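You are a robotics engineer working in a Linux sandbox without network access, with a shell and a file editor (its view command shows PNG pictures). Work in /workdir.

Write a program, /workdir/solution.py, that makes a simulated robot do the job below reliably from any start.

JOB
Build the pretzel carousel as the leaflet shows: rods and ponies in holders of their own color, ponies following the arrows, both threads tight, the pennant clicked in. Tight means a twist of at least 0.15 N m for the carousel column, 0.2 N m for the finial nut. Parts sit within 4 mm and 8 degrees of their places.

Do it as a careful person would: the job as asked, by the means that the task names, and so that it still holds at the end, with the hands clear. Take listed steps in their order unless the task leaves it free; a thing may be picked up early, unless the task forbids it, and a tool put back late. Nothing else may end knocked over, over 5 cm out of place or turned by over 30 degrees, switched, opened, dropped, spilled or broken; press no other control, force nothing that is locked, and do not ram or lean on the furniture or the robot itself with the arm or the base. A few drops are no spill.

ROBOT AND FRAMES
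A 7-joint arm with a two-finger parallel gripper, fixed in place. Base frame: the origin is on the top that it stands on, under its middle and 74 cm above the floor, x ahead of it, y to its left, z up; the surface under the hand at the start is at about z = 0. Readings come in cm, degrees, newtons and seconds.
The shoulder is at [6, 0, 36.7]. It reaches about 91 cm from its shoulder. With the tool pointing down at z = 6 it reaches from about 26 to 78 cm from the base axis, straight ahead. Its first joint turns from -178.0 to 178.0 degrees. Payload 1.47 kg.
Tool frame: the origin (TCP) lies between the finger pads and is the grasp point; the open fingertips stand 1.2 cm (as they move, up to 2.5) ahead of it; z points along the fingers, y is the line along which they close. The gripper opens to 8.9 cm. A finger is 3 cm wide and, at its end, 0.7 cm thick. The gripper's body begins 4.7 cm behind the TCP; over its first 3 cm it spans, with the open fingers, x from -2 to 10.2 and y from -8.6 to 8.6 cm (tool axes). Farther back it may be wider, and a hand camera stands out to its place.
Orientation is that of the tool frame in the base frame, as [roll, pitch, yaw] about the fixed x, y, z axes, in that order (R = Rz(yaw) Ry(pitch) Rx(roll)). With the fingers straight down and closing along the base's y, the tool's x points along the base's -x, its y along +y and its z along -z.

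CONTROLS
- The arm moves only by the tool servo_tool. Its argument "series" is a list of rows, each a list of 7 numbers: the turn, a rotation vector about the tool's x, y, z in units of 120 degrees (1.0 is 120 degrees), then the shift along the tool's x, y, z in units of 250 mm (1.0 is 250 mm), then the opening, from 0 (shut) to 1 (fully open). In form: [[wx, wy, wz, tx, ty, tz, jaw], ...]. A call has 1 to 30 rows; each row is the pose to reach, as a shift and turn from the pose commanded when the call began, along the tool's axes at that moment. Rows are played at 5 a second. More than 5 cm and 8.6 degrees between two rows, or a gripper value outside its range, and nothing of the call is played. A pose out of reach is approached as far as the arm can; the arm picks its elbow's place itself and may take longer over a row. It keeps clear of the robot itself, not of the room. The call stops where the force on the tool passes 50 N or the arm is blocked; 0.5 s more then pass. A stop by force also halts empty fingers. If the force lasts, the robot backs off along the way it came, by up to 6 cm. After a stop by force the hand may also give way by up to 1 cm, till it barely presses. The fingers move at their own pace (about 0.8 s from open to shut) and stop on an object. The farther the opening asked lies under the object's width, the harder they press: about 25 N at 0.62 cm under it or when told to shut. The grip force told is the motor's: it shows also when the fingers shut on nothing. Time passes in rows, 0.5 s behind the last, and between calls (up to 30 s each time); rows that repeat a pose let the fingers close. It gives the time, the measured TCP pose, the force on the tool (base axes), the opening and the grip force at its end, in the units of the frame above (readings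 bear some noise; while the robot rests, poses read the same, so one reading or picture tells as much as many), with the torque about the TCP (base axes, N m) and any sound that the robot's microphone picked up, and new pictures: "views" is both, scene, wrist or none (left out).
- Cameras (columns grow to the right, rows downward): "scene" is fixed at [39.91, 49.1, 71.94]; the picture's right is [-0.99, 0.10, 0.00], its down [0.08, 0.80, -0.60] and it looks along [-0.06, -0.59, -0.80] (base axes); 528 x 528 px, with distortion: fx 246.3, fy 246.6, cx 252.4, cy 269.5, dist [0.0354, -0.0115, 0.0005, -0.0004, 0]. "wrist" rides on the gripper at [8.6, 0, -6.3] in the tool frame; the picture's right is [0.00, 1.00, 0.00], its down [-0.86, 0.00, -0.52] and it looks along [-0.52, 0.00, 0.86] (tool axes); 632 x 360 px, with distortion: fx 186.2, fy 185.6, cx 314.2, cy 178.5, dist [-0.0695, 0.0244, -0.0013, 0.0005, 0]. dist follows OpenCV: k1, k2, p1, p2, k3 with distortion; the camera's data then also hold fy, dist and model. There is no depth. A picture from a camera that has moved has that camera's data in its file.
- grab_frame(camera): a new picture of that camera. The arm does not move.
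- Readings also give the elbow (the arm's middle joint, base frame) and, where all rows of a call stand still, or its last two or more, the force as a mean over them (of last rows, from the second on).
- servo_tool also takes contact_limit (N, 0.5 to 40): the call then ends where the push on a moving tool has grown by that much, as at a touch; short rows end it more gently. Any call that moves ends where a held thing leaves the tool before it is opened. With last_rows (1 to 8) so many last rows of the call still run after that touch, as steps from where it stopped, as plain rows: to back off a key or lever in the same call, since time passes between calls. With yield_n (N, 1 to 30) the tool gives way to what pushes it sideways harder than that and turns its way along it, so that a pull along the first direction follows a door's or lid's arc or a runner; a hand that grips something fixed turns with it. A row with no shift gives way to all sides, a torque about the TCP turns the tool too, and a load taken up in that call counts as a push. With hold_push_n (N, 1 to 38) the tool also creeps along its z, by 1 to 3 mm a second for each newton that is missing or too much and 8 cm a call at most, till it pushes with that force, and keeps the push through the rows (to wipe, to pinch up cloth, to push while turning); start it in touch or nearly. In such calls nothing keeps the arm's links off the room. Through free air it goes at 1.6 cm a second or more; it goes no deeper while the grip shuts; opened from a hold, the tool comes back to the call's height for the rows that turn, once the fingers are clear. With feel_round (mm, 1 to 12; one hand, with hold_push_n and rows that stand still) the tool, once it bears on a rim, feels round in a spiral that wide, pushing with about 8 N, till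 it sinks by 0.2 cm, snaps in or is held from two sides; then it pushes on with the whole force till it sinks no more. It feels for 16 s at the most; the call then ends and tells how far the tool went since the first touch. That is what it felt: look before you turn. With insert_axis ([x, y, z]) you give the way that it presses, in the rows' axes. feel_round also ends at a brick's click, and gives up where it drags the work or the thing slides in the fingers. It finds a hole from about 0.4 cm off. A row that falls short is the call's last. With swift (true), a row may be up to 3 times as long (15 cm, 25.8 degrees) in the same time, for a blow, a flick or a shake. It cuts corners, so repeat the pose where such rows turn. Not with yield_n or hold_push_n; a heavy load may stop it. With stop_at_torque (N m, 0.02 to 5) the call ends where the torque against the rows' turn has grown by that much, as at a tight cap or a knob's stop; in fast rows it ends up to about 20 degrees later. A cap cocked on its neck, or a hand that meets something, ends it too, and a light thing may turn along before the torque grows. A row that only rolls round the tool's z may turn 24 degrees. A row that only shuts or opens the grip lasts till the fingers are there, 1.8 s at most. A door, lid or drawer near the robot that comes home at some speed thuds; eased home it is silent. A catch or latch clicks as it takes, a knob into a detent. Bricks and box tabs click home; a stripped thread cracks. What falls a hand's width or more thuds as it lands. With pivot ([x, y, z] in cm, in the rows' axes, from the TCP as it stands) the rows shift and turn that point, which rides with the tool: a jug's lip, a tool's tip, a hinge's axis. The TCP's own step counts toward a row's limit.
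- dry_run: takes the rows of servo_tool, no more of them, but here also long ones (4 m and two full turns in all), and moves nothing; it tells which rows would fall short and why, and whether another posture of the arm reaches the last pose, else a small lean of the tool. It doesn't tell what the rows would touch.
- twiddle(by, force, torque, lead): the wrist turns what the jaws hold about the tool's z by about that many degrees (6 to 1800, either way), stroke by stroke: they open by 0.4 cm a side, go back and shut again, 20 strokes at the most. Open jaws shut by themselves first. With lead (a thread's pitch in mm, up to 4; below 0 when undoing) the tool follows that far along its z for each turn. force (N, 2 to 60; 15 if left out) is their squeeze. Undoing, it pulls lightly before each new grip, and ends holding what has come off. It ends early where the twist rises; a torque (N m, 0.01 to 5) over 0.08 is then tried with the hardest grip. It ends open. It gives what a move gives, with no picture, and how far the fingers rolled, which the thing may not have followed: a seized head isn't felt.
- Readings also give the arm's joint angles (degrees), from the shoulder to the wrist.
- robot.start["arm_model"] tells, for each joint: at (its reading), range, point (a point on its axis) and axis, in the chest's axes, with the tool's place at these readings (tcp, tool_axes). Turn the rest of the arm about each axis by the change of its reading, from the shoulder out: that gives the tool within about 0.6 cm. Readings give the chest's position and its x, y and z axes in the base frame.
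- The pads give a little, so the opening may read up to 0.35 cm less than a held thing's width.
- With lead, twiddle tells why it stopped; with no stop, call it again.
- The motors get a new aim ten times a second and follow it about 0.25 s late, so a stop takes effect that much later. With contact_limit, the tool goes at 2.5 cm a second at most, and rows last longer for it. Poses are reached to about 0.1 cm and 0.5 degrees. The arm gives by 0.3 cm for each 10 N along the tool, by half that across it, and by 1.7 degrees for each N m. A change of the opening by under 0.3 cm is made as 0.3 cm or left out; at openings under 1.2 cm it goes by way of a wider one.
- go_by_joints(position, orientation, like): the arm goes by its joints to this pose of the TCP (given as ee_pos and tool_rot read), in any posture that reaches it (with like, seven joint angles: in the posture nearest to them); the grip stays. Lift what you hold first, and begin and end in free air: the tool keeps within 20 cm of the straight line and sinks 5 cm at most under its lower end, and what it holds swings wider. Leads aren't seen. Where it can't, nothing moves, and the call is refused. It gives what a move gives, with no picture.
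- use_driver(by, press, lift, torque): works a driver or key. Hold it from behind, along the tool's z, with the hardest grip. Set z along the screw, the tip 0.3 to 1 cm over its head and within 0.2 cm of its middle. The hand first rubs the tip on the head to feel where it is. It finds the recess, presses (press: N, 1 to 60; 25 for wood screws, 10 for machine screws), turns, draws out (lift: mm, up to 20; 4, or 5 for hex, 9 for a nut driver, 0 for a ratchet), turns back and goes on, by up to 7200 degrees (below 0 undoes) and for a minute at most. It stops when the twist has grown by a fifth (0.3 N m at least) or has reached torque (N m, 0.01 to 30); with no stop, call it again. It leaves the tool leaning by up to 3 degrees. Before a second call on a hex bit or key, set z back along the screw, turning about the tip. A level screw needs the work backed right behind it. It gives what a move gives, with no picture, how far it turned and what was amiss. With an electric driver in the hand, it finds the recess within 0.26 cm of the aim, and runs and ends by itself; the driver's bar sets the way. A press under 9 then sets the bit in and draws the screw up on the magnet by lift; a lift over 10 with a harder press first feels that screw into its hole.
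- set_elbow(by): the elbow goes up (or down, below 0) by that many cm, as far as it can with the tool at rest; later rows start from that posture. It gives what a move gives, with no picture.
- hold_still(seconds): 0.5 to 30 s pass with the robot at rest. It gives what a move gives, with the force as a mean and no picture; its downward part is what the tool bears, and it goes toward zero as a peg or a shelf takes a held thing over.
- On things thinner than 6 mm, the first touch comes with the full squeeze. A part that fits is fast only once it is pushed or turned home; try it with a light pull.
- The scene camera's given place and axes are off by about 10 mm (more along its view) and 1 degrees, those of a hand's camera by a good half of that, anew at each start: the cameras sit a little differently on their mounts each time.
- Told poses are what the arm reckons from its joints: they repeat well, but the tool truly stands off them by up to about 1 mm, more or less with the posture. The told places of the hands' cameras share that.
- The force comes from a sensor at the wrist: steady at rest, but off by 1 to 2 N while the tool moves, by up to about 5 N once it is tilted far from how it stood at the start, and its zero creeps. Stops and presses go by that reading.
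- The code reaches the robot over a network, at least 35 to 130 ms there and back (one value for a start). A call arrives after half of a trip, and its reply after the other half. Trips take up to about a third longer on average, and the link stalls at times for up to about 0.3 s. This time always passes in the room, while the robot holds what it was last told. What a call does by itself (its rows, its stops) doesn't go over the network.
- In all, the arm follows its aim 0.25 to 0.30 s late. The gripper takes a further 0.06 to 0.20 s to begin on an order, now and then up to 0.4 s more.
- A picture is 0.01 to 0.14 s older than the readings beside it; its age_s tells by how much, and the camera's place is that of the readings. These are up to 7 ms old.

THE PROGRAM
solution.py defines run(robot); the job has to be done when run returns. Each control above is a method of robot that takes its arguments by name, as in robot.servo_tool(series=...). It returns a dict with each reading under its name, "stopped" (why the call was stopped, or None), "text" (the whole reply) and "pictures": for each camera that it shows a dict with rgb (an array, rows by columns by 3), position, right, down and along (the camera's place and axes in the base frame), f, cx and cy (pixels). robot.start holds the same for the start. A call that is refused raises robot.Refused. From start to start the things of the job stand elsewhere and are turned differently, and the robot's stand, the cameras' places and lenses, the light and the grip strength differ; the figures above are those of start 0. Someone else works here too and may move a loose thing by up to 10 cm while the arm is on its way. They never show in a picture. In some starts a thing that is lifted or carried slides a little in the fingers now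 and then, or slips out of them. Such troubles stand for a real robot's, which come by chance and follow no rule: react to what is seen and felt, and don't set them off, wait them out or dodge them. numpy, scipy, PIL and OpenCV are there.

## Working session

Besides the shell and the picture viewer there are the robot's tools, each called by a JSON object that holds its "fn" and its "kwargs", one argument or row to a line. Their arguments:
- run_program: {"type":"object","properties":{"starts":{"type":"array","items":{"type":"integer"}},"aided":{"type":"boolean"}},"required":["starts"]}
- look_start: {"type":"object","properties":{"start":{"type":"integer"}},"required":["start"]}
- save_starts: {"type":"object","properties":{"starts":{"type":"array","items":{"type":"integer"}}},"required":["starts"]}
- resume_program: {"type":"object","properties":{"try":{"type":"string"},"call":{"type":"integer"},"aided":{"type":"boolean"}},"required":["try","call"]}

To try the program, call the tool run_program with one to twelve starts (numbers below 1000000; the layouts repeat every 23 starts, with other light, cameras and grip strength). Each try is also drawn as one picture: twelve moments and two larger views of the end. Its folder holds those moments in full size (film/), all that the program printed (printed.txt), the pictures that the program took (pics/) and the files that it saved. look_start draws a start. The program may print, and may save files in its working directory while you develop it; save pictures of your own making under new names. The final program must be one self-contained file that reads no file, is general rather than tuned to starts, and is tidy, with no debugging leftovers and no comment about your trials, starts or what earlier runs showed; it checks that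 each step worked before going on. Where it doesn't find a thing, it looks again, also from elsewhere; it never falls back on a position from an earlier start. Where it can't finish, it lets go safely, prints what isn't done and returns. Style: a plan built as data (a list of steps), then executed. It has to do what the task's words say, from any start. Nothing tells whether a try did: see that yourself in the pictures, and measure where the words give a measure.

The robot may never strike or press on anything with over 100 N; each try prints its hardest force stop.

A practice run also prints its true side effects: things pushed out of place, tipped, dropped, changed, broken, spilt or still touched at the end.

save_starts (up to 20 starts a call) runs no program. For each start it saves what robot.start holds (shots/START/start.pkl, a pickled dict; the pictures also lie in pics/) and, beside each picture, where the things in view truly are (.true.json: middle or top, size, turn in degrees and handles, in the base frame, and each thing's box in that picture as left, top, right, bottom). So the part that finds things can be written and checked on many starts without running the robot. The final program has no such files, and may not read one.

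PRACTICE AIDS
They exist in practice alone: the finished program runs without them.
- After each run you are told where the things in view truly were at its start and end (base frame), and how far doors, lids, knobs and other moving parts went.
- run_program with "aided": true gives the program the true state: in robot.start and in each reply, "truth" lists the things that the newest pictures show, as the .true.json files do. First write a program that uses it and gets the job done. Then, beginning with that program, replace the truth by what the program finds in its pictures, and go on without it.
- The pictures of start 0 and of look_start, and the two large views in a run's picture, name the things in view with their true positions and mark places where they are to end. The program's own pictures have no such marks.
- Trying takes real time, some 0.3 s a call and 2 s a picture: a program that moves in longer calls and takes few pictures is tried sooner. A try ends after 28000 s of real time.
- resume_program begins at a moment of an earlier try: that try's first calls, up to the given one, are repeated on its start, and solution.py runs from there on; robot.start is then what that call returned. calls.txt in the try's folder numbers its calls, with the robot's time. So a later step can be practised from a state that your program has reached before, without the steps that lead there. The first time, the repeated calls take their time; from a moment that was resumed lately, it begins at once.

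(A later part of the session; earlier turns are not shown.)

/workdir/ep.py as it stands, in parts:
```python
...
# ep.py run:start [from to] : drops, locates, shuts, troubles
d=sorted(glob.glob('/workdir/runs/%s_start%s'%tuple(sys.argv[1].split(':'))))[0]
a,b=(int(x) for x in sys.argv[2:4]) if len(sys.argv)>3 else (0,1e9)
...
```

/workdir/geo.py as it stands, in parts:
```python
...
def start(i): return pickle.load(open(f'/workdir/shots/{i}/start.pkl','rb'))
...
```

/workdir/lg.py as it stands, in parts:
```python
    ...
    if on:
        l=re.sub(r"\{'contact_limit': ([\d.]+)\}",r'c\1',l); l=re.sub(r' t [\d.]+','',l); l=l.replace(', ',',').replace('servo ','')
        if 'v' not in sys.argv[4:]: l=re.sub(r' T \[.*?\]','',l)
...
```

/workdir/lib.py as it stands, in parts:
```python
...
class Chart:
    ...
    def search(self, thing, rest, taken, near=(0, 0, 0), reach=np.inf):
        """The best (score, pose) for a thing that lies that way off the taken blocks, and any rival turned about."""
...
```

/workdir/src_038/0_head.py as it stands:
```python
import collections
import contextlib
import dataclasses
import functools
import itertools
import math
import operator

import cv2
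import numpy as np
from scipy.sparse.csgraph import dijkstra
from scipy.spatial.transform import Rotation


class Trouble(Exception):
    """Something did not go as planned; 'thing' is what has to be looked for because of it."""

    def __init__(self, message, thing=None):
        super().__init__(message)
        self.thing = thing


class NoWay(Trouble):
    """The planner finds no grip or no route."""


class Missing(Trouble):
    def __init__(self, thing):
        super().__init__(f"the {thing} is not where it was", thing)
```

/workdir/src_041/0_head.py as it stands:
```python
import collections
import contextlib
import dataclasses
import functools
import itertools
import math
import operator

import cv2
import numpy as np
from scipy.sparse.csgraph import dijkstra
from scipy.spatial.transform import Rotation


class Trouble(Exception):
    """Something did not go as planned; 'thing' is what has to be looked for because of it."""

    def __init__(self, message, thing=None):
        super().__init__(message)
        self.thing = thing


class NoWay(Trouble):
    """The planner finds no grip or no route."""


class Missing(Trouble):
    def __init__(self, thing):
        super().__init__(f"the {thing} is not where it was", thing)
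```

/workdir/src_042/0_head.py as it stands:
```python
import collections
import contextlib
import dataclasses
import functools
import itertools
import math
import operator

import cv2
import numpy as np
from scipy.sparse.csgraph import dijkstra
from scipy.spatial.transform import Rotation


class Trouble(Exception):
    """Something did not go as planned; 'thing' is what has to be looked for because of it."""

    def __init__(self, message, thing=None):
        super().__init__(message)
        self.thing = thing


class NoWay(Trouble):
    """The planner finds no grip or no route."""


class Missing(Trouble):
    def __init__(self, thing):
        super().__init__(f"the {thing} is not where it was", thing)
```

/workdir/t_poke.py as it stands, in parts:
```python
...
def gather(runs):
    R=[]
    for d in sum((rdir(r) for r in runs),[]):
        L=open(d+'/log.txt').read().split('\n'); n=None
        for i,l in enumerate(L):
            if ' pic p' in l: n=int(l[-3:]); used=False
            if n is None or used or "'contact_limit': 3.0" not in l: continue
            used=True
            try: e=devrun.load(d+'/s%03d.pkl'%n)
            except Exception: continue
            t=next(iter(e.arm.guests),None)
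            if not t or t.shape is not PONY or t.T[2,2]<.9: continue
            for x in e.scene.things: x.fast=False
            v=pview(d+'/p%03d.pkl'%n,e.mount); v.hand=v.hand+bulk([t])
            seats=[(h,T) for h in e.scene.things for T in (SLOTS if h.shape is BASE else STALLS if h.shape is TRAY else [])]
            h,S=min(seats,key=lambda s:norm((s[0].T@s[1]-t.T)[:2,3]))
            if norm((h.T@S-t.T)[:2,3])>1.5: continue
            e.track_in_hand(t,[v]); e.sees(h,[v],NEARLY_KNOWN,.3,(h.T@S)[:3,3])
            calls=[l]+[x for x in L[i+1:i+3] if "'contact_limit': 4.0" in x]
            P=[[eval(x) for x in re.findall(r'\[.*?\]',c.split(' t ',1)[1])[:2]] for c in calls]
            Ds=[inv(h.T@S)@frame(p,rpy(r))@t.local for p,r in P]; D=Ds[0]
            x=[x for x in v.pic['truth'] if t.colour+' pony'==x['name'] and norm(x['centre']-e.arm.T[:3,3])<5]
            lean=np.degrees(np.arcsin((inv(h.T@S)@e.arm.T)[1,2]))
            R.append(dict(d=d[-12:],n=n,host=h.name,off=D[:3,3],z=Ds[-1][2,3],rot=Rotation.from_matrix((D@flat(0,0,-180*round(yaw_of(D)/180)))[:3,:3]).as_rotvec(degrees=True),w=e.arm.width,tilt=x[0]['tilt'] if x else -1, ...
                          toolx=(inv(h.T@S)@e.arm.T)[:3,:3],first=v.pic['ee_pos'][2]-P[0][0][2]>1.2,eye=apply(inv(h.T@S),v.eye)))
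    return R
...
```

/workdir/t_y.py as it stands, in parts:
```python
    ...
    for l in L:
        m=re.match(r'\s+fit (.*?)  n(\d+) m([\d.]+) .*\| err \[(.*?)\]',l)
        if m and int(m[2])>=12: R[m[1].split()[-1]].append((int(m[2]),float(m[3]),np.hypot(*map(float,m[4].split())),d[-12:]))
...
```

```bash
cd /workdir; cat > ctx.py <<'E'
# ctx.py pattern before run:start... : the log lines before each trouble
import sys,re,glob
pat,k=sys.argv[1],int(sys.argv[2])
for a in sys.argv[3:]:
  for d in sorted(glob.glob('/workdir/runs/%s_start%s'%tuple(a.split(':')))):
    L=open(d+'/log.txt').read().split('\n'); M=[]
    for l in L:
        if 'HELD' in l and M and 'HELD' in M[-1]:
            if float(re.search(r' m([\d.]+)',l)[1])>float(re.search(r' m([\d.]+)',M[-1])[1]): M[-1]=l
        else: M.append(l)
    for i,l in enumerate(M):
        if l.startswith('##') and re.search(pat,l):
            print('==',d[-12:])
            for x in M[i-k:i+1]:
                x=re.sub(r"\{'contact_limit': ([\d.]+)\}",r'c\1',x); x=re.sub(r' t [\d.]+| T \[.*?\]| dq3 -?0','',x).replace(', ',',').replace('servo ','').replace('go_by_joints REFUSED it found no way there; nothing moved','REF')
                print(re.sub(' +',' ',x)[:200])
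E
python3 ctx.py "was refused" 7 042:251 | head -40;  python3 ctx.py "was refused" 6 042:249 042:245 | head -34
```

```text
== 042_start251
324 REF {'position': [12.7,-23.6,11.9],'like': [-74.3,-13.9,0.0,175.3,76.3,17.4,55.7],'orientation': [-180.0,22.0,156.4]}
325 go_by dq 2 [35.02,-23.51,24.89] [-159.4,22.7,-113.7] F [0.5,-0.6,-0.2] w 6.45 q [-51,-16,-1,152,44,44,34]
325 REF {'position': [12.7,-23.6,11.9],'like': [-74.3,-13.9,0.0,175.3,76.3,17.4,55.7],'orientation': [-180.0,22.0,156.4]}
326 go_by dq 2 [25.46,-26.61,18.22] [-168.7,28.2,-157.9] F [0.1,-0.9,-0.5] w 6.45 q [-60,-15,-3,164,60,30,45]
326 REF {'position': [12.7,-23.6,11.9],'like': [-74.3,-13.9,0.0,175.3,76.3,17.4,55.7],'orientation': [-180.0,22.0,156.4]}
327 go_by dq 4 [19.25,-26.1,14.92] [-175.1,26.7,178.8] F [0.6,-0.3,-0.2] w 6.45 q [-63,-14,-6,170,67,23,51]
327 REF {'position': [12.7,-23.6,11.9],'like': [-74.3,-13.9,0.0,175.3,76.3,17.4,55.7],'orientation': [-180.0,22.0,156.4]}
## seat the blue pony: go_by_joints was refused: it found no way there; nothing moved [633s]
== 042_start251
328 n1 d0.00 [19.35,-26.12,14.92] [-175.1,26.6,179.0] F [0.3,-0.5,-0.2] w 6.45 q [-63,-14,-6,170,67,23,51]
328 REF {'position': [12.5,-23.5,13.2],'like': [-94.4,-15.8,0.0,176.5,83.1,35.8,32.3],'orientation': [-180.0,38.0,156.4]}
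329 go_by dq 2 [15.39,-24.58,13.72] [-178.8,32.0,167.4] F [0.7,-0.7,-1.0] w 6.45 q [-77,-15,-5,173,75,29,42]
329 REF {'position': [12.5,-23.5,13.2],'like': [-94.4,-15.8,0.0,176.5,83.1,35.8,32.3],'orientation': [-180.0,38.0,156.4]}
329 REF {'position': [13.8,-24.0,13.4],'like': [-85.5,-15.5,-2.4,174.7,78.9,32.4,37.2],'orientation': [-179.7,34.9,161.9]}
330 go_by dq 3 [14.64,-24.23,13.55] [-179.3,33.5,164.7] F [0.6,-0.6,-0.3] w 6.45 q [-78,-16,-7,174,76,30,40]
330 REF {'position': [13.8,-24.0,13.4],'like': [-85.5,-15.5,-2.4,174.7,78.9,32.4,37.2],'orientation': [-179.7,34.9,161.9]}
## seat the blue pony: go_by_joints was refused: it found no way there; nothing moved [636s]
== 042_start251
## seat the blue pony: go_by_joints was refused: it found no way there; nothing moved [636s]
331 n1 d0.00 [14.65,-24.23,13.55] [-179.3,33.5,164.8] F [0.6,-0.6,-0.2] w 6.45 q [-78,-15,-7,174,76,30,40]
331 REF {'position': [12.7,-23.6,11.9],'like': [-74.3,-13.9,0.0,175.3,76.3,17.4,55.7],'orientation': [-180.0,22.0,156.4]}
332 go_by dq 1 [13.8,-23.76,12.54] [179.6,27.7,160.4] F [0.4,-0.6,-0.4] w 6.45 q [-76,-15,-4,175,77,24,47]
332 REF {'position': [12.7,-23.6,11.9],'like': [-74.3,-13.9,0.0,175.3,76.3,17.4,55.7],'orientation': [-180.0,22.0,156.4]}
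332 REF {'position': [13.2,-23.6,12.2],'like': [-75.2,-14.3,-1.8,175.0,76.8,20.5,51.3],'orientation': [179.5,24.8,158.3]}
332 REF {'position': [13.5,-23.7,12.3],'like': [-75.6,-14.4,-2.6,174.9,77.0,22.1,49.2],'orientation': [179.5,26.2,159.3]}
## seat the blue pony: go_by_joints was refused: it found no way there; nothing moved [639s]
== 042_start251
332 REF {'position': [13.5,-23.7,12.3],'like': [-75.6,-14.4,-2.6,174.9,77.0,22.1,49.2],'orientation': [179.5,26.2,159.3]}
## seat the blue pony: go_by_joints was refused: it found no way there; nothing moved [639s]
333 n1 d0.00 [13.81,-23.77,12.55] [179.7,27.7,160.4] F [0.5,-0.7,-0.6] w 6.45 q [-76,-15,-4,175,77,24,47]
333 REF {'position': [12.5,-23.5,13.2],'like': [-94.4,-15.8,0.0,176.5,83.1,35.8,32.3],'orientation': [-180.0,38.0,156.4]}
333 REF {'position': [13.0,-23.4,12.7],'like': [-85.2,-15.3,-1.8,175.6,80.2,29.8,39.6],'orientation': [179.0,32.6,158.1]}
333 REF {'position': [13.4,-23.5,12.6],'like': [-80.6,-15.0,-2.6,175.1,78.7,26.7,43.3],'orientation': [179.1,30.1,159.2]}
333 REF {'position': [13.6,-23.6,12.6],'like': [-78.3,-14.8,-3.1,174.9,77.9,25.2,45.2],'orientation': [179.3,28.9,159.7]}
## seat the blue pony: go_by_joints was refused: it found no way there; nothing moved [641s]
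== 042_start249
382 go_by dq 4 [40.95,23.28,17.8] [-141.5,-5.4,6.8] F [0.2,-0.3,0.9] w 6.47 q [24,4,-2,146,71,38,-48]
382 REF {'position': [27.1,1.0,10.5],'like': [10.2,-12.6,0.0,177.2,115.2,10.4,40.2],'orientation': [180.0,22.0,-143.9]}
383 go_by dq 3 [37.56,12.35,14.3] [-153.2,21.8,-63.0] F [0.2,-1.6,0.6] w 6.47 q [20,-4,-4,161,93,24,-4]
383 REF {'position': [27.1,1.0,10.5],'like': [10.2,-12.6,0.0,177.2,115.2,10.4,40.2],'orientation': [180.0,22.0,-143.9]}
384 go_by dq 3 [33.21,6.54,12.33] [-167.7,26.4,-103.8] F [0.3,-1.1,0.0] w 6.47 q [18,-9,-5,169,105,17,18]
384 REF {'position': [27.1,1.0,10.5],'like': [10.2,-12.6,0.0,177.2,115.2,10.4,40.2],'orientation': [180.0,22.0,-143.9]}
## seat the blue pony: go_by_joints was refused: it found no way there; nothing moved [744s]
== 042_start249
385 REF {'position': [27.1,1.0,10.5],'like': [10.2,-12.6,0.0,177.2,115.2,10.4,40.2],'orientation': [180.0,22.0,-143.9]}
386 go_by dq 3 [30.37,3.69,11.34] [-174.5,25.0,-124.1] F [0.2,-0.9,0.7] w 6.47 q [18,-11,-6,173,111,13,28]
386 REF {'position': [27.1,1.0,10.5],'like': [10.2,-12.6,0.0,177.2,115.2,10.4,40.2],'orientation': [180.0,22.0,-143.9]}
387 go_by dq 1 [28.77,2.35,10.93] [-177.6,23.8,-134.1] F [1.4,-0.7,0.9] w 6.47 q [13,-12,-2,175,112,12,35]
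387 REF {'position': [27.1,1.0,10.5],'like': [10.2,-12.6,0.0,177.2,115.2,10.4,40.2],'orientation': [180.0,22.0,-143.9]}
387 REF {'position': [27.9,1.7,10.7],'like': [11.7,-12.3,-1.2,176.2,113.7,11.1,37.5],'orientation': [-178.9,22.9,-139.1]}
## seat the blue pony: go_by_joints was refused: it found no way there; nothing moved [747s]
== 042_start245
354 REF {'position': [22.2,25.1,15.4],'like': [86.8,-4.2,0.0,178.5,56.2,-26.5,-9.6],'orientation': [180.0,-30.0,39.0]}
355 go_by dq 2 [17.08,34.03,22.15] [-173.9,-34.7,63.0] F [0.7,-1.4,0.4] w 5.28 q [81,-22,-4,176,19,-11,-7]
355 REF {'position': [22.2,25.1,15.4],'like': [86.8,-4.2,0.0,178.5,56.2,-26.5,-9.6],'orientation': [180.0,-30.0,39.0]}
356 go_by dq 1 [19.39,30.71,18.43] [-173.7,-31.5,49.8] F [0.8,-1.3,0.2] w 5.28 q [83,-13,-2,178,36,-18,-8]
356 REF {'position': [22.2,25.1,15.4],'like': [86.8,-4.2,0.0,178.5,56.2,-26.5,-9.6],'orientation': [180.0,-30.0,39.0]}
356 REF {'position': [20.8,28.2,16.7],'like': [85.0,-8.7,-0.9,178.1,46.2,-22.4,-8.8],'orientation': [-176.1,-30.4,44.1]}
## seat the blue pony: go_by_joints was refused: it found no way there; nothing moved [817s]
== 042_start245
505 REF {'position': [22.2,25.0,15.4],'like': [86.7,-4.5,0.0,178.7,56.1,-26.4,-9.7],'orientation': [180.0,-30.0,39.1]}
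506 go_by dq 1 [16.64,34.04,22.08] [-171.6,-34.4,58.3] F [0.8,-1.0,0.5] w 5.28 q [81,-21,0,177,22,-11,-4]
506 REF {'position': [22.2,25.0,15.4],'like': [86.7,-4.5,0.0,178.7,56.1,-26.4,-9.7],'orientation': [180.0,-30.0,39.1]}
506 REF {'position': [19.2,30.5,18.3],'like': [83.6,-12.9,-0.2,177.7,39.3,-18.9,-6.9],'orientation': [-173.0,-31.4,47.5]}
507 go_by dq 6 [17.88,32.56,20.2] [-171.5,-32.8,52.5] F [0.9,-1.4,0.6] w 5.28 q [78,-18,2,178,25,-15,-1]
507 REF {'position': [19.2,30.5,18.3],'like': [83.6,-12.9,-0.2,177.7,39.3,-18.9,-6.9],'orientation': [-173.0,-31.4,47.5]}
## seat the blue pony: go_by_joints was refused: it found no way there; nothing moved [1233s]
== 042_start245
## seat the blue pony: go_by_joints was refused: it found no way there; nothing moved [1233s]
```

```bash
cd /workdir && ls && wc -l src/* && cat mk.sh && cat sol_dev.py
```

```text
__pycache__
c1.py
c2.py
cal007.pkl
ctx.py
dev.py
devrun.py
dv.py
e1.py
ed.py
ep.py
ep2.sh
fake.py
geo.py
hand.pkl
hand2.pkl
hand3.pkl
held032.pkl
lg.py
lib.py
m2.py
m3.py
m4.py
m5.py
m6.py
m7.py
m8.py
m9.py
meas.py
mk.sh
mont.py
mounts024.pkl
ov.py
pics
poke.pkl
runs
shots
sol_dev.py
sol_drop.py
solution.py
src
src_038
src_041
src_042
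start0
t_cal.py
t_col.py
t_find.py
t_flat.py
t_g.py
t_gr.py
t_hand.py
t_hand2.py
t_hand3.py
t_held.py
t_ik.py
t_ins.py
t_job.py
t_loc.py
t_loc0.py
t_loc2.py
t_map.py
t_miss.py
t_moved.py
t_nog.py
t_ov.py
t_perch.py
t_plan.py
t_poke.py
t_pw.py
t_scene.py
t_see.py
t_self.py
t_self2.py
t_slide.py
t_stock.py
t_survey.py
t_why.py
t_x.py
t_y.py
v
x_grip.py
xl.py
    31 src/0_head.py
   158 src/a_kin.py
   153 src/b_solids.py
   105 src/c_view.py
    93 src/d_body.py
    52 src/e_table.py
   246 src/f_shapes.py
   226 src/g_fit.py
   129 src/h_search.py
   125 src/i_motion.py
    72 src/j_arm.py
    58 src/k_mover.py
   249 src/l_eyes.py
   237 src/m_plan.py
   234 src/n_hands.py
    61 src/p_kit.py
   180 src/q_job.py
  2409 total
cat src/0_head.py src/[a-y]_*.py > lib.py
import sys; sys.path.insert(0,'/workdir')
import devrun
def run(robot): devrun.main(robot)
```

```bash
cd /workdir && cat src/i_motion* src/j_arm* src/k_mover*
```

```text
# ---------------------------------------------------------------- postures and routes

BRANCHES = [(0, 0), (30, 0), (-30, 0), (60, 0), (-60, 0), (85, 0), (-85, 0), (30, 1), (-30, 1), (60, 1), (-60, 1)]
LEAST_SLACK = np.array([8, 8, 8, 3.5, 10, 12, 12])
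WRIST_BEND = 145.0
FOLD_MARGIN = 1.8
ARM_MARGIN = 2.5
TRAVEL_MARGIN = 2.2


def padded(balls, margin):
    return balls + (0, 0, 0, margin)


def hand_balls(width, load=np.zeros((0, 4))):
    return np.r_[finger_balls(width), palm_balls(width), load]


class Motion:
    """Finds postures and routes that keep the arm, and the balls that ride on its tool, off given blocks.
    All margins are scaled by 'caution'."""

    def __init__(self, start):
        self.kin, self.caution = Kinematics(start), 1.0
        self.kin.limits[5, 1] = min(self.kin.limits[5, 1], WRIST_BEND)

    def fold(self, Q):
        """How far the forearm and the wrist are from meeting the upper arm."""
        P, upper, outer = arm_centres(self.kin.links(Q)), ARM_LINKS == 1, ARM_LINKS >= 4
        apart = ARM_BALLS[upper, 3:] + ARM_BALLS[outer, 3] + np.where(ARM_LINKS[outer] == 4, 1.3, 4.3)
        return (np.linalg.norm(P[:, upper, None] - P[:, None, outer], axis=3) - apart).min(axis=(1, 2))

    def within_limits(self, Q):
        return (self.kin.slack(Q) > LEAST_SLACK * self.caution).all(axis=-1) & (self.fold(Q) > FOLD_MARGIN * self.caution)

    def strain(self, Q):
        """Cost of postures: near a limit or a singularity the arm is apt to swing its elbow."""
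        tight = np.maximum(0, 1 - np.c_[self.kin.slack(Q) / LEAST_SLACK, self.fold(Q) / FOLD_MARGIN] / 3).sum(axis=-1)
        return (2.5 * tight + np.abs(Q[..., 2]) / 45 + 1.2 * (np.abs(Q[..., 4]) > 100)
                + 1.5 * np.maximum(0, 1 - np.abs(Q[..., 5]) / 20) + 2 * np.maximum(0, 1 - Q[..., 3] / 40))

    def postures(self, goals):
        """For each goal, its postures as (strain, joints), the easiest first."""
        found = [[] for _ in goals]
        for roll, flip in BRANCHES if len(goals) else ():
            Q, ok = self.kin.solve(goals, roll, flip)
            strain = self.strain(Q)
            for k in np.flatnonzero(ok & self.within_limits(Q)):
                found[k].append((strain[k], Q[k]))
        return [sorted(options, key=first) for options in found]

    def spare(self, q, riders, blocks):
        """Room to spare in one posture; below 0 something is too near."""
        links = self.kin.links(q[None])[0]
        arm = np.c_[arm_centres(links), ARM_BALLS[:, 3]]
        riders = moved_balls(links[6] @ self.kin.tool, riders)
        trunk, outer = arm[ARM_LINKS <= 2], np.r_[arm[ARM_LINKS == 5], riders[::3]]
        own = (np.linalg.norm(trunk[:, None, :3] - outer[:, :3], axis=2) - trunk[:, 3:] - outer[:, 3]).min()
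        own = min(own - 1.0, self.fold(q[None])[0] - 0.5)
        return min(blocks.gap(padded(arm[ARM_LINKS > 0], ARM_MARGIN * max(self.caution, 0.8))), blocks.gap(riders), own)

    def swing(self, a, b):
        """Postures on the way from a to b, close enough to miss nothing between them."""
        n = math.ceil(np.abs(b - a) @ (0.8, 0.8, 0.5, 0.6, 0.35, 0.35, 0.15) / 1.5) + 1
        return np.linspace(a, b, n + 1)

    def route(self, a, b, riders, blocks):
        """Postures to pass on the way from a to b, b included; None where there is no way."""
        riders = padded(riders, TRAVEL_MARGIN - 0.4)
        floors = {0: min(0, self.spare(a, riders, blocks) - 0.2), 1: min(0, self.spare(b, riders, blocks) - 0.2)}
        nodes = np.array([a, b] + self.vias(a, b, riders, blocks))
        cost = np.linalg.norm((nodes[:, None] - nodes) * (1, 1, 0.6, 0.8, 0.6, 0.6, 0.4), axis=2) + 25
        free = set()
        for _ in range(150):
            _, before = dijkstra(cost, indices=1, return_predecessors=True)
            if before[0] < 0:
                return None
            path = [0]
            while path[-1] != 1:
                path.append(before[path[-1]])
            for i, j in zip(path, path[1:]):
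                if (i, j) not in free:
                    Q = self.swing(nodes[i], nodes[j])
                    floor = np.linspace(floors.get(i, 0), floors.get(j, 0), len(Q))
                    order = np.random.default_rng(0).permutation(len(Q))
                    if any(self.spare(Q[k], riders, blocks) < floor[k] for k in order):
                        cost[i, j] = cost[j, i] = np.inf
                        break
                    free.add((i, j))
            else:
                return list(nodes[path[1:]])
        return None

    def vias(self, a, b, riders, blocks):
        """Free postures that a route may use: both ends raised or drawn in, and some scattered between them."""
        seeds, goals = [], []
        for q in (a, b, (a + b) / 2):
            T = self.kin.forward(q)[0]
            out = (T[:3, 3] - self.kin.shoulder) * (1, 1, 0)
            for rise, pull in itertools.product((6, 13, 22, 32), (0, 0.6)):
                seeds.append(q)
                goals.append(shifted(T, rise * UP + pull * (42 / norm(out) - 1) * out))
        Q, ok = self.kin.refine(seeds, np.array(goals), 25)
        Q = Q[ok]
        if len(Q):
            rng = np.random.default_rng(1)
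            mixes = np.where(rng.random((60, 7)) < 0.5, Q[rng.integers(len(Q), size=60)], Q[rng.integers(len(Q), size=60)])
            Q = np.r_[Q, mixes + rng.normal(0, 12, (60, 7))]
        return [q for q in Q[(self.kin.slack(Q) > 3).all(axis=1)] if self.spare(q, riders, blocks) > 0.3]

    def legs(self, a, b):
        """The swing from a to b, cut into legs over which the tool stays near a straight line."""
        P = self.kin.forward(np.linspace(a, b, 9))[:, :3, 3]
        astray = np.linalg.norm(P - np.linspace(P[0], P[-1], 9), axis=1).max()
        if astray < 14 and P[:, 2].min() > min(P[0, 2], P[-1, 2]) - 3:
            return [b]
        return self.legs(a, (a + b) / 2) + self.legs((a + b) / 2, b)

    def along(self, q, poses):
        """Postures that follow poses from q, as far as the arm can without a jump."""
        Q, ok = self.kin.refine(np.tile(q, (len(poses), 1)), np.array(poses), 25)
        ok &= self.within_limits(Q) & (np.abs(np.diff(np.r_[[q], Q], axis=0)).max(axis=1) < 14)
        return Q[:np.argmin(np.r_[ok, False])]


# ---------------------------------------------------------------- the arm

class Arm:
    """The robot's controls in terms of frames, with the latest readings. It is the host of what it holds."""

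    def __init__(self, robot):
        self.robot, self.reading, self.guests, self.clicks, self.arrived = robot, robot.start, [], 0, True
        self.asked, self.asked_width = self.T, min(robot.start["gripper_width"], FULL_OPENING)

    @property
    def T(self):
        return frame(self.reading["ee_pos"], Rotation.from_euler("xyz", self.reading["tool_rot"], degrees=True).as_matrix())

    @property
    def joints(self):
        return np.array(self.reading["joint angles"], float)

    @property
    def width(self):
        return self.reading["gripper_width"]

    @property
    def force(self):
        return np.array(self.reading["contact_force"], float)

    def call(self, control, asked=None, **arguments):
        """Uses a control; 'asked' is the pose that it leaves commanded, where that is known."""
        try:
            self.reading = getattr(self.robot, control)(**arguments)
        except self.robot.Refused as refusal:
            raise Trouble(f"{control} was refused: {refusal}") from refusal
        there = asked is not None and norm((asked - self.T)[:3, 3]) < 0.4 and turn_between(asked, self.T) < 2
        self.arrived = there and not self.reading["stopped"]
        self.asked = asked if self.arrived else self.T
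        self.clicks += any(line.startswith("heard") and ("snap" in line or "click" in line)
                           for line in self.reading["text"].splitlines())
        return self.reading

    def play(self, rows, **options):
        """Plays rows of a shift (cm) and a turn (degrees) in the tool's frame; tells whether it got to their end."""
        series = [[*map(float, np.r_[row[3:] / 120, row[:3] / 25]), self.asked_width / FULL_OPENING] for row in rows]
        self.call("servo_tool", self.asked @ twist(rows[-1]), series=series, views="none", **options)
        return self.arrived

    def slide(self, goal, step=3.0, turn=6.0, **options):
        """Moves the tool straight to the goal; tells whether it got there without a stop."""
        for _ in range(6):
            way = untwist(inv(self.asked) @ goal)
            n = max(1, math.ceil(norm(way[:3]) / step), math.ceil(norm(way[3:]) / turn))
            rows = [way * k / n for k in range(1, min(n, 29) + 1)]
            if not self.play(rows + rows[-1:], **options):
                break
            if n <= 29:
                return True
        return False

    def roll(self, angle):
        """Turns the last joint by an angle, the long way round if need be."""
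        self.play(np.linspace(np.zeros(6), (0, 0, 0, 0, 0, angle), 2 + int(abs(angle) / 13)))

    def set_jaws(self, width):
        self.asked_width = min(max(width, 0.0), FULL_OPENING)
        self.play([np.zeros(6)])

    def swing(self, goal, posture):
        self.call("go_by_joints", goal, position=goal[:3, 3].tolist(), like=posture.tolist(),
                  orientation=Rotation.from_matrix(goal[:3, :3]).as_euler("xyz", degrees=True).tolist())

    def picture(self, camera="wrist"):
        return self.robot.grab_frame(camera=camera)["pictures"][camera]


# ---------------------------------------------------------------- travel

CRUISE = 15.0


def lowest(T, balls):
    return (apply(T, balls[:, :3])[:, 2] - balls[:, 3]).min()


class Mover:
    """Takes the hand and its load through free air, over all loose things where it can."""

    def __init__(self, arm, motion, scene):
        self.arm, self.motion, self.scene = arm, motion, scene

    def riders(self):
        loads = [moved_balls(load.local, load.shape.balls) for load in self.arm.guests]
        return np.concatenate([hand_balls(round(self.arm.width, 1))] + loads)

    def fits(self, posture):
        return self.motion.spare(posture, padded(self.riders(), TRAVEL_MARGIN), self.scene.obstacles()) > 0.3

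    def stops(self, goal, posture):
        """The postures to pass before the given one, or None where there is no way."""
        here, riders, blocks = self.arm.joints, self.riders(), self.scene.obstacles()
        floor = box(-200, 200, -200, 200, -1, min(CRUISE, lowest(self.arm.T, riders), lowest(goal, riders)) - TRAVEL_MARGIN)
        route = self.motion.route(here, posture, riders, blocks + floor) or self.motion.route(here, posture, riders, blocks)
        return route and [q for a, b in zip([here] + route, route) for q in self.motion.legs(a, b)][:-1]

    def go(self, goal, posture):
        """Tells whether there was a way. Where the arm takes another posture than planned, the rest is planned anew."""
        for _ in range(4):
            stops = self.stops(goal, posture)
            if stops is None:
                break
            if all(self.swing(q) for q in stops):
                self.swing(posture, goal)
                return True
        return False

    def go_to_any(self, places):
        """Goes to the first of the places (tool pose, posture) that is free and has a way; tells whether one had."""
        return any(self.go(*place) for place in itertools.islice((place for place in places if self.fits(place[1])), 4))

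    def swing(self, posture, goal=None, halvings=3):
        """Goes to a posture by the joints, in two halves where the robot refuses; tells whether it took that posture."""
        try:
            self.arm.swing(self.motion.kin.forward(posture)[0] if goal is None else goal, posture)
        except Trouble:
            if not halvings:
                raise
            self.swing((self.arm.joints + posture) / 2, None, halvings - 1)
            self.swing(posture, goal, halvings - 1)
        if self.arm.reading["stopped"]:
            raise Trouble(f"the arm was stopped on its way: {self.arm.reading['stopped']}")
        return np.abs(self.arm.joints - posture).max() < 35
```

```bash
cd /workdir && cat src/m_plan* src/p_kit*
```

```text
# ---------------------------------------------------------------- choosing grips

# 'path' runs from the tool's pose at the thing by way of the gate, where the load is free, into the open.
Stance = collections.namedtuple("Stance", "path posture turn")
Move = collections.namedtuple("Move", "cost grip seat stances")

# Costs: of a move that needs no second thought, of a new grip, of shifting the base, of a step that can't be done.
EASY, REGRIP, SHIFT, NO_WAY = 8.0, 4.0, 3.0, 100.0
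HOVER = 4.5


def awkwardness(T, shoulder):
    """How far a place is from the handiest distance to the arm."""
    return abs(norm((T[:3, 3] - shoulder)[:2]) - 45)


class Stances:
    """The ways to hold a thing at one place, by grip and turn. They are worked out only as far as they matter."""

    def __init__(self, planner, thing, grips, seat=None, near=None):
        self.motion, self.thing = planner.motion, thing
        self.blocks = planner.scene.obstacles(thing.family())
        self.lift = (seat or thing.seat or Seat(None, None)).lift
        self.spins = bool(seat and seat.spins)
        places = [(turn, seat_pose(seat, turn)) for turn in seat.turns] if seat else [(0, thing.T)]
        known, self.ways = {}, []
        self.index = np.zeros((len(grips), len(places)), int)
        for (i, grip), (j, (turn, T)) in itertools.product(enumerate(grips), enumerate(places)):
            key = (grip.opening, *np.round((T @ grip.pose)[:3].ravel() + 1e-4, 2))
            if key not in known:
                known[key] = len(self.ways)
                self.ways.append((grip, T))
            self.index[i, j] = known[key]
        self.turns = [turn for turn, _ in places]
        tools = [T @ grip.pose for grip, T in self.ways]
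        self.postures = [sorted(((strain + planner.mistrust(tool) + (0 if near is None else norm(q - near) / 150), q)
                                 for strain, q in options), key=first)
                         for tool, options in zip(tools, self.motion.postures(tools))]
        self.cost = np.array([options[0][0] if options else np.inf for options in self.postures])
        self.cramp, self.paths = {}, {}

    def work_out(self, k):
        """Takes way k one stage further; tells whether it was already worked out in full."""
        if k in self.paths:
            return True
        if k not in self.cramp:
            self.cramp[k] = self.crampedness(*self.ways[k])
        else:
            path = self.way_out(*self.ways[k], self.postures[k][0][1])
            if path:
                self.paths[k] = path
            else:
                del self.postures[k][0]
        self.cost[k] = self.postures[k][0][0] + self.cramp[k] if self.postures[k] else np.inf
        return False

    def crampedness(self, grip, T):
        tool, own = T @ grip.pose, self.thing.shape.blocks.moved(T)
        fingers = moved_balls(tool, np.r_[finger_balls(grip.opening), finger_balls(grip.width)])
        palm = np.r_[palm_balls(grip.opening), palm_balls(grip.width)]
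        finger_gap, palm_gap = self.blocks.gap(fingers), self.blocks.gap(moved_balls(tool, palm))
        if self.spins:
            palm_gap = min(self.blocks.gap(moved_balls(tool @ flat(0, 0, turn), palm)) for turn in range(0, 360, 20)) - 0.6
        palm_gap = min(palm_gap, own.gap(moved_balls(tool, palm)) + 0.2)
        if finger_gap < 0.1 - grip.brush or palm_gap < 0.4 * self.motion.caution:
            return np.inf
        return 30 * max(0, 0.1 - finger_gap) + 2 * max(0, 1 - finger_gap / 0.6) + 2 * max(0, 1 - palm_gap / 1.5)

    def way_out(self, grip, T, q):
        """The path and its last posture, if it is free both for the open hand and for the loaded one."""
        tool = T @ grip.pose
        load = moved_balls(inv(grip.pose), self.thing.shape.balls)
        empty, shut, loaded = hand_balls(grip.opening), hand_balls(grip.width), hand_balls(grip.width, load)
        around = self.blocks + self.thing.shape.blocks.moved(T)
        rise = [shifted(tool, h * UP) for h in np.linspace(0, self.lift, math.ceil(self.lift / 1.2) + 1)]
        outward = (tool[:3, 3] - self.motion.kin.shoulder) * (1, 1, 0)
        handier = outward / norm(outward) * np.sign(45 - norm(outward))

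        def free(posture, riders, margin):
            return (self.motion.spare(posture, padded(empty, margin), around) > 0
                    and self.motion.spare(posture, padded(riders, margin), self.blocks) > 0)

        for direction in (UP, -tool[:3, 2], 0.8 * UP + 0.6 * handier, 0.6 * UP + 0.8 * handier):
            poses = rise + [shifted(rise[-1], s * direction) for s in np.arange(1.2, 20, 1.2)]
            passed = []
            for k, (pose, posture) in enumerate(zip(poses, self.motion.along(q, poses))):
                if not free(posture, loaded if k >= len(rise) else shut, 0.05 - grip.brush):
                    break
                passed.append((pose, posture))
                if lowest(pose, loaded) > CRUISE and k >= len(rise) and free(posture, loaded, TRAVEL_MARGIN):
                    break
            if len(passed) < len(rise):
                return None
            for pose, posture in passed[:len(rise) - 1:-1]:
                if free(posture, loaded, TRAVEL_MARGIN):
                    return [tool, rise[-1], pose], posture
        return None

    def best(self):
        """For each grip, its cheapest way so far."""
        return self.index[np.arange(len(self.index)), self.cost[self.index].argmin(axis=1)]

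    def joints(self, ways):
        return np.array([self.postures[k][0][1] if self.postures[k] else np.zeros(7) for k in ways])

    def stance(self, i, k):
        return Stance(*self.paths[k], self.turns[list(self.index[i]).index(k)])


def cheapest(grips, seat, *places):
    """The cheapest grip that serves at all the places, or None. A long swing between them counts against it."""
    while grips:
        ways = [place.best() for place in places]
        total = np.array([grip.cost for grip in grips]) + sum(place.cost[k] for place, k in zip(places, ways))
        swings = np.diff([place.joints(k) for place, k in zip(places, ways)], axis=0)
        i = int(np.argmin(total + np.linalg.norm(swings, axis=2).sum(axis=0) / 90))
        if not np.isfinite(total[i]):
            break
        if all(place.work_out(k[i]) for place, k in zip(places, ways)):
            return Move(total[i], grips[i], seat, [place.stance(i, k[i]) for place, k in zip(places, ways)])
    return None


def suited(grips, seat):
    """The grips that serve at a seat: where the thing is to be spun, only those along its axis."""
    return [grip for grip in grips if grip.pose[2, 2] < -0.998 or not seat.spins]


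class Planner:
    """Chooses how to take a thing to its seat, if need be by way of another place."""

    def __init__(self, motion, scene):
        self.motion, self.scene, self.failed = motion, scene, []

    def mistrust(self, tool):
        """Extra cost for a tool pose like one that has led to trouble."""
        return 2 * sum(norm((tool - other)[:3, 3]) < 2 and turn_between(tool, other) < 12 for other in self.failed) ** 2

    def hold(self, thing, grips, seat=None, near=None):
        """How to hold a thing at a seat, or where it is."""
        return cheapest(grips, seat, Stances(self, thing, grips, seat, near))

    def at_seat(self, thing, seat, near=None):
        return self.hold(thing, suited(thing.shape.rests["upright"].grips, seat), seat, near)

    def transfer(self, thing, seat, near=None):
        grips = suited(thing.grips(), seat)
        return cheapest(grips, seat, Stances(self, thing, grips, near=near), Stances(self, thing, grips, seat))

    def stopovers(self, thing, rest):
        """Seats where a thing can be put down for a new grip; each way round counts as one where that matters."""
        shoulder, berths = self.motion.kin.shoulder, [seat for seat in thing.berths if seat.rest == rest]
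        free = sorted(self.scene.vacant(berths, thing), key=lambda seat: awkwardness(seat_pose(seat), shoulder))
        if len(thing.shape.turns) == 1:
            free = [seat._replace(turns=(turn,)) for seat in free for turn in seat.turns if turn % 45 == 0]
        return free if berths else list(itertools.islice(self.scene.spots(thing, shoulder, rest), 4))

    def next_move(self, thing, seat, near=None, stops=2):
        """The first move toward the seat, with a cost for the whole way; None if there is no way."""
        best = self.transfer(thing, seat, near)
        if stops and not best and not (self.at_seat(thing, seat) and self.hold(thing, thing.grips())):
            return None
        for rest in ["upright", thing.rest][:min(stops, 1 + (thing.rest != "upright"))]:
            for stopover in self.stopovers(thing, rest):
                if best and best.cost < (EASY if best.seat is seat else EASY + REGRIP):
                    return best
                move = self.transfer(thing, stopover, near)
                if not move:
                    continue
                with in_thought([thing]):
                    onward = self.next_move(thing.settle(stopover, move.stances[1].turn), seat, stops=rest != "upright")
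                if onward and (not best or max(move.cost, onward.cost) + REGRIP < best.cost):
                    best = move._replace(cost=max(move.cost, onward.cost) + REGRIP)
        return best

    def snatch(self, thing, near):
        """How to pick a loose thing up roughly; the move has no seat."""
        if thing.host or (thing.grips() and (len(thing.shape.rests) == 1 or self.scene.roomy(thing))):
            return None
        return self.hold(thing, [grip for grip in thing.shape.rough if (thing.T @ grip.pose)[2, 2] < -0.3], near=near)

    def put_down(self, thing, grip, seat, near, misses):
        """How to bring a thing that is in the hand to the seat, or else to a holder or the table. After every two
        misses one more of these is passed over; for a pony also the stalls, which are as tight as the slots."""
        choices = [[seat] if seat and suited([grip], seat) else [], self.stopovers(thing, "upright")]
        choices += [self.stopovers(thing, rest) for rest in thing.shape.rests if rest != "upright"]
        places = itertools.chain(*choices[misses // 2 * (1 + (thing.shape is PONY)):])
        return next(filter(None, (self.hold(thing, [grip], place, near) for place in places)), None)

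    def lay_downs(self, thing, riders, near):
        """Tool poses and postures that hold a thing over the bare table as nearly at rest as they can, the best first."""
        name = list(thing.shape.rests)[-1]
        ups = np.array([rest.pose[2, :3] for key, rest in thing.shape.rests.items() if key != "upright"] or [UP])
        spots = itertools.islice(self.scene.spots(thing, self.motion.kin.shoulder, name), 0, 5, 2)
        tools = [hand_pose(seat.pose[:3, 3], side, lean) @ frame(R=rot("x", roll))
                 for seat, side, lean, roll in itertools.product(spots, ROUND[::2], LEANS[:5], (0, -20, 20))]
        tools = [shifted(tool, (HOVER - lowest(tool, riders)) * UP) for tool in tools]
        options = [(strain + self.mistrust(tool) + norm(q - near) / 100 - 12 * max(ups @ (tool @ thing.local)[2, :3])
                    + 2 * lowest(tool @ thing.local, thing.shape.balls), tool, q)
                   for tool, postures in zip(tools, self.motion.postures(tools)) for strain, q in postures]
        return [option[1:] for option in sorted(options, key=first)]

    def toil(self, steps, seats_only=False, enough=np.inf):
        """How much harder than easy the steps would be, as the scene stands."""
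        total = 0.0
        with in_thought([step.thing for step in steps]):
            for thing, seat in ((step.thing, step.seat) for step in steps):
                if total < enough and not seats_only:
                    move = self.next_move(thing, seat)
                    total += max(0, move.cost - EASY - REGRIP * (move.seat is not seat)) if move else NO_WAY
                elif total < enough and (seat.spins or thing.shape is PONY):
                    move = self.at_seat(thing, seat)
                    total += max(0, move.cost - EASY / 2) if move else NO_WAY
                thing.settle(seat, seat.turns[0])
        return total

    def better_site(self, base, steps):
        """A seat for the base at which the steps are much easier than where it stands, or None."""
        bound = self.toil(steps, seats_only=True) - SHIFT
        sites = [Seat(None, base.T), *itertools.islice(self.scene.spots(base, self.motion.kin.shoulder, apart=5), 30)]
        ranked = []
        for turn, site in itertools.product((0, 20, -20, 10, -10, 30), sites):
            if bound > 0 and sum(cost < 1 for cost, _ in ranked) < 3:
                with in_thought([base]):
                    base.settle(site, turn)
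                    ranked.append((self.toil(steps, True, min(bound, NO_WAY)), site._replace(turns=(turn,))))
        ranked = [site for cost, site in sorted(ranked, key=lambda rank: int(rank[0])) if cost < min(bound, NO_WAY)]
        best, least = None, self.toil(steps) - SHIFT if ranked else 0
        for site in itertools.islice((site for site in ranked if least > 0 and self.transfer(base, site)), 4):
            with in_thought([base]):
                base.settle(site, site.turns[0])
                cost = self.toil(steps, enough=least)
            if cost < least:
                best, least = site, cost - SHIFT
        return best


# ---------------------------------------------------------------- the kit and the plan

@dataclasses.dataclass
class Step:
    """Steps of one stage may be taken in any order; 'skill' is the method of Job that carries the step out."""
    stage: int
    skill: str
    thing: Thing
    seat: Seat = None
    done: bool = False
    tries: int = 0
    put_off: int = 0

    def __str__(self):
        return f"{self.skill.replace('_', ' ')} the {self.thing}"


class Kit:
    """The things of the job, each in its holder. 'ride' is 0 where the arrows run counter-clockwise, else 180."""

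    def __init__(self):
        self.base, self.column, self.guide = Thing("base", BASE), Thing("column", COLUMN), Thing("rod guide", GUIDE)
        self.canopy, self.nut = Thing("canopy", CANOPY), Thing("finial nut", NUT)
        self.rack, self.tray = Thing("rod rack", RACK), Thing("pony tray", TRAY)
        self.leaflet, self.peg_block = Thing("leaflet", LEAFLET), Thing("peg block", PEG_BLOCK)
        sockets = [Seat(self.rack, T, ROUND, 2.6, 1.8) for T in SOCKETS]
        stalls = [Seat(self.tray, T, (0, 180), 1.6, 0.95) for T in STALLS]
        perches = [Seat(self.rack, T @ flat(0, -2 * side) @ PONY.rests[name].pose, (0,), 1.0, 3.0, rest=name)
                   for T in PERCHES for name, side in FLANKS.items()]
        self.rods = [Thing("rod", ROD, "candy", sockets).settle(seat) for seat in sockets]
        self.ponies = [Thing("pony", PONY, "paint", stalls + perches).settle(seat) for seat in stalls]
        socket = Seat(self.rack, PENNANT_SOCKET, ROUND, 1.8, 1.0)
        self.pennant = Thing("pennant", PENNANT, None, [socket]).settle(socket)
        self.loose = [self.base, self.leaflet, self.canopy, self.rack, self.tray, self.guide, self.peg_block,
                      self.column, self.nut]
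        self.ride = 0


def make_plan(kit, shoulder):
    """The leaflet's steps. Rods and ponies go to holders of their own colour, those at a handy distance first."""
    def on_column(height, lift, depth, turns=ROUND, spins=False):
        return Seat(kit.base, flat(0, 0, 0, height), turns, lift, depth, spins)

    def matched(parts, holders):
        for part in sorted(parts, key=lambda part: awkwardness(part.T, shoulder)):
            yield part, holders.pop([colour for colour, _ in holders].index(part.colour))[1]

    colours = [colour for colour, _ in kit.base.marks]
    cups = [(colour, Seat(kit.base, T, ROUND, 9.3, 1.6, guide=kit.guide)) for colour, T in zip(colours[:6], CUPS)]
    slots = [(colour, Seat(kit.base, T, (kit.ride,), 2.0, 1.1)) for colour, T in zip(colours[6:], SLOTS)]
    return [Step(1, "make_room_round", kit.base),
            Step(2, "screw_on", kit.column, on_column(3.1, 1.8, 0.8, spins=True)),
            Step(3, "seat", kit.guide, on_column(10.4, 10.3, 1.2, GUIDE.turns)),
            *(Step(4, "seat", rod, seat) for rod, seat in matched(kit.rods, cups)),
            *(Step(5, "seat", pony, seat) for pony, seat in matched(kit.ponies, slots)),
            Step(6, "look_over", kit.base),
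            Step(7, "seat", kit.canopy, on_column(13.0, 7.7, 1.2)),
            Step(8, "screw_on", kit.nut, on_column(19.65, 1.0, 0.8, spins=True)),
            Step(9, "click_in", kit.pennant, on_column(20.6, 1.8, 0.9))]
```

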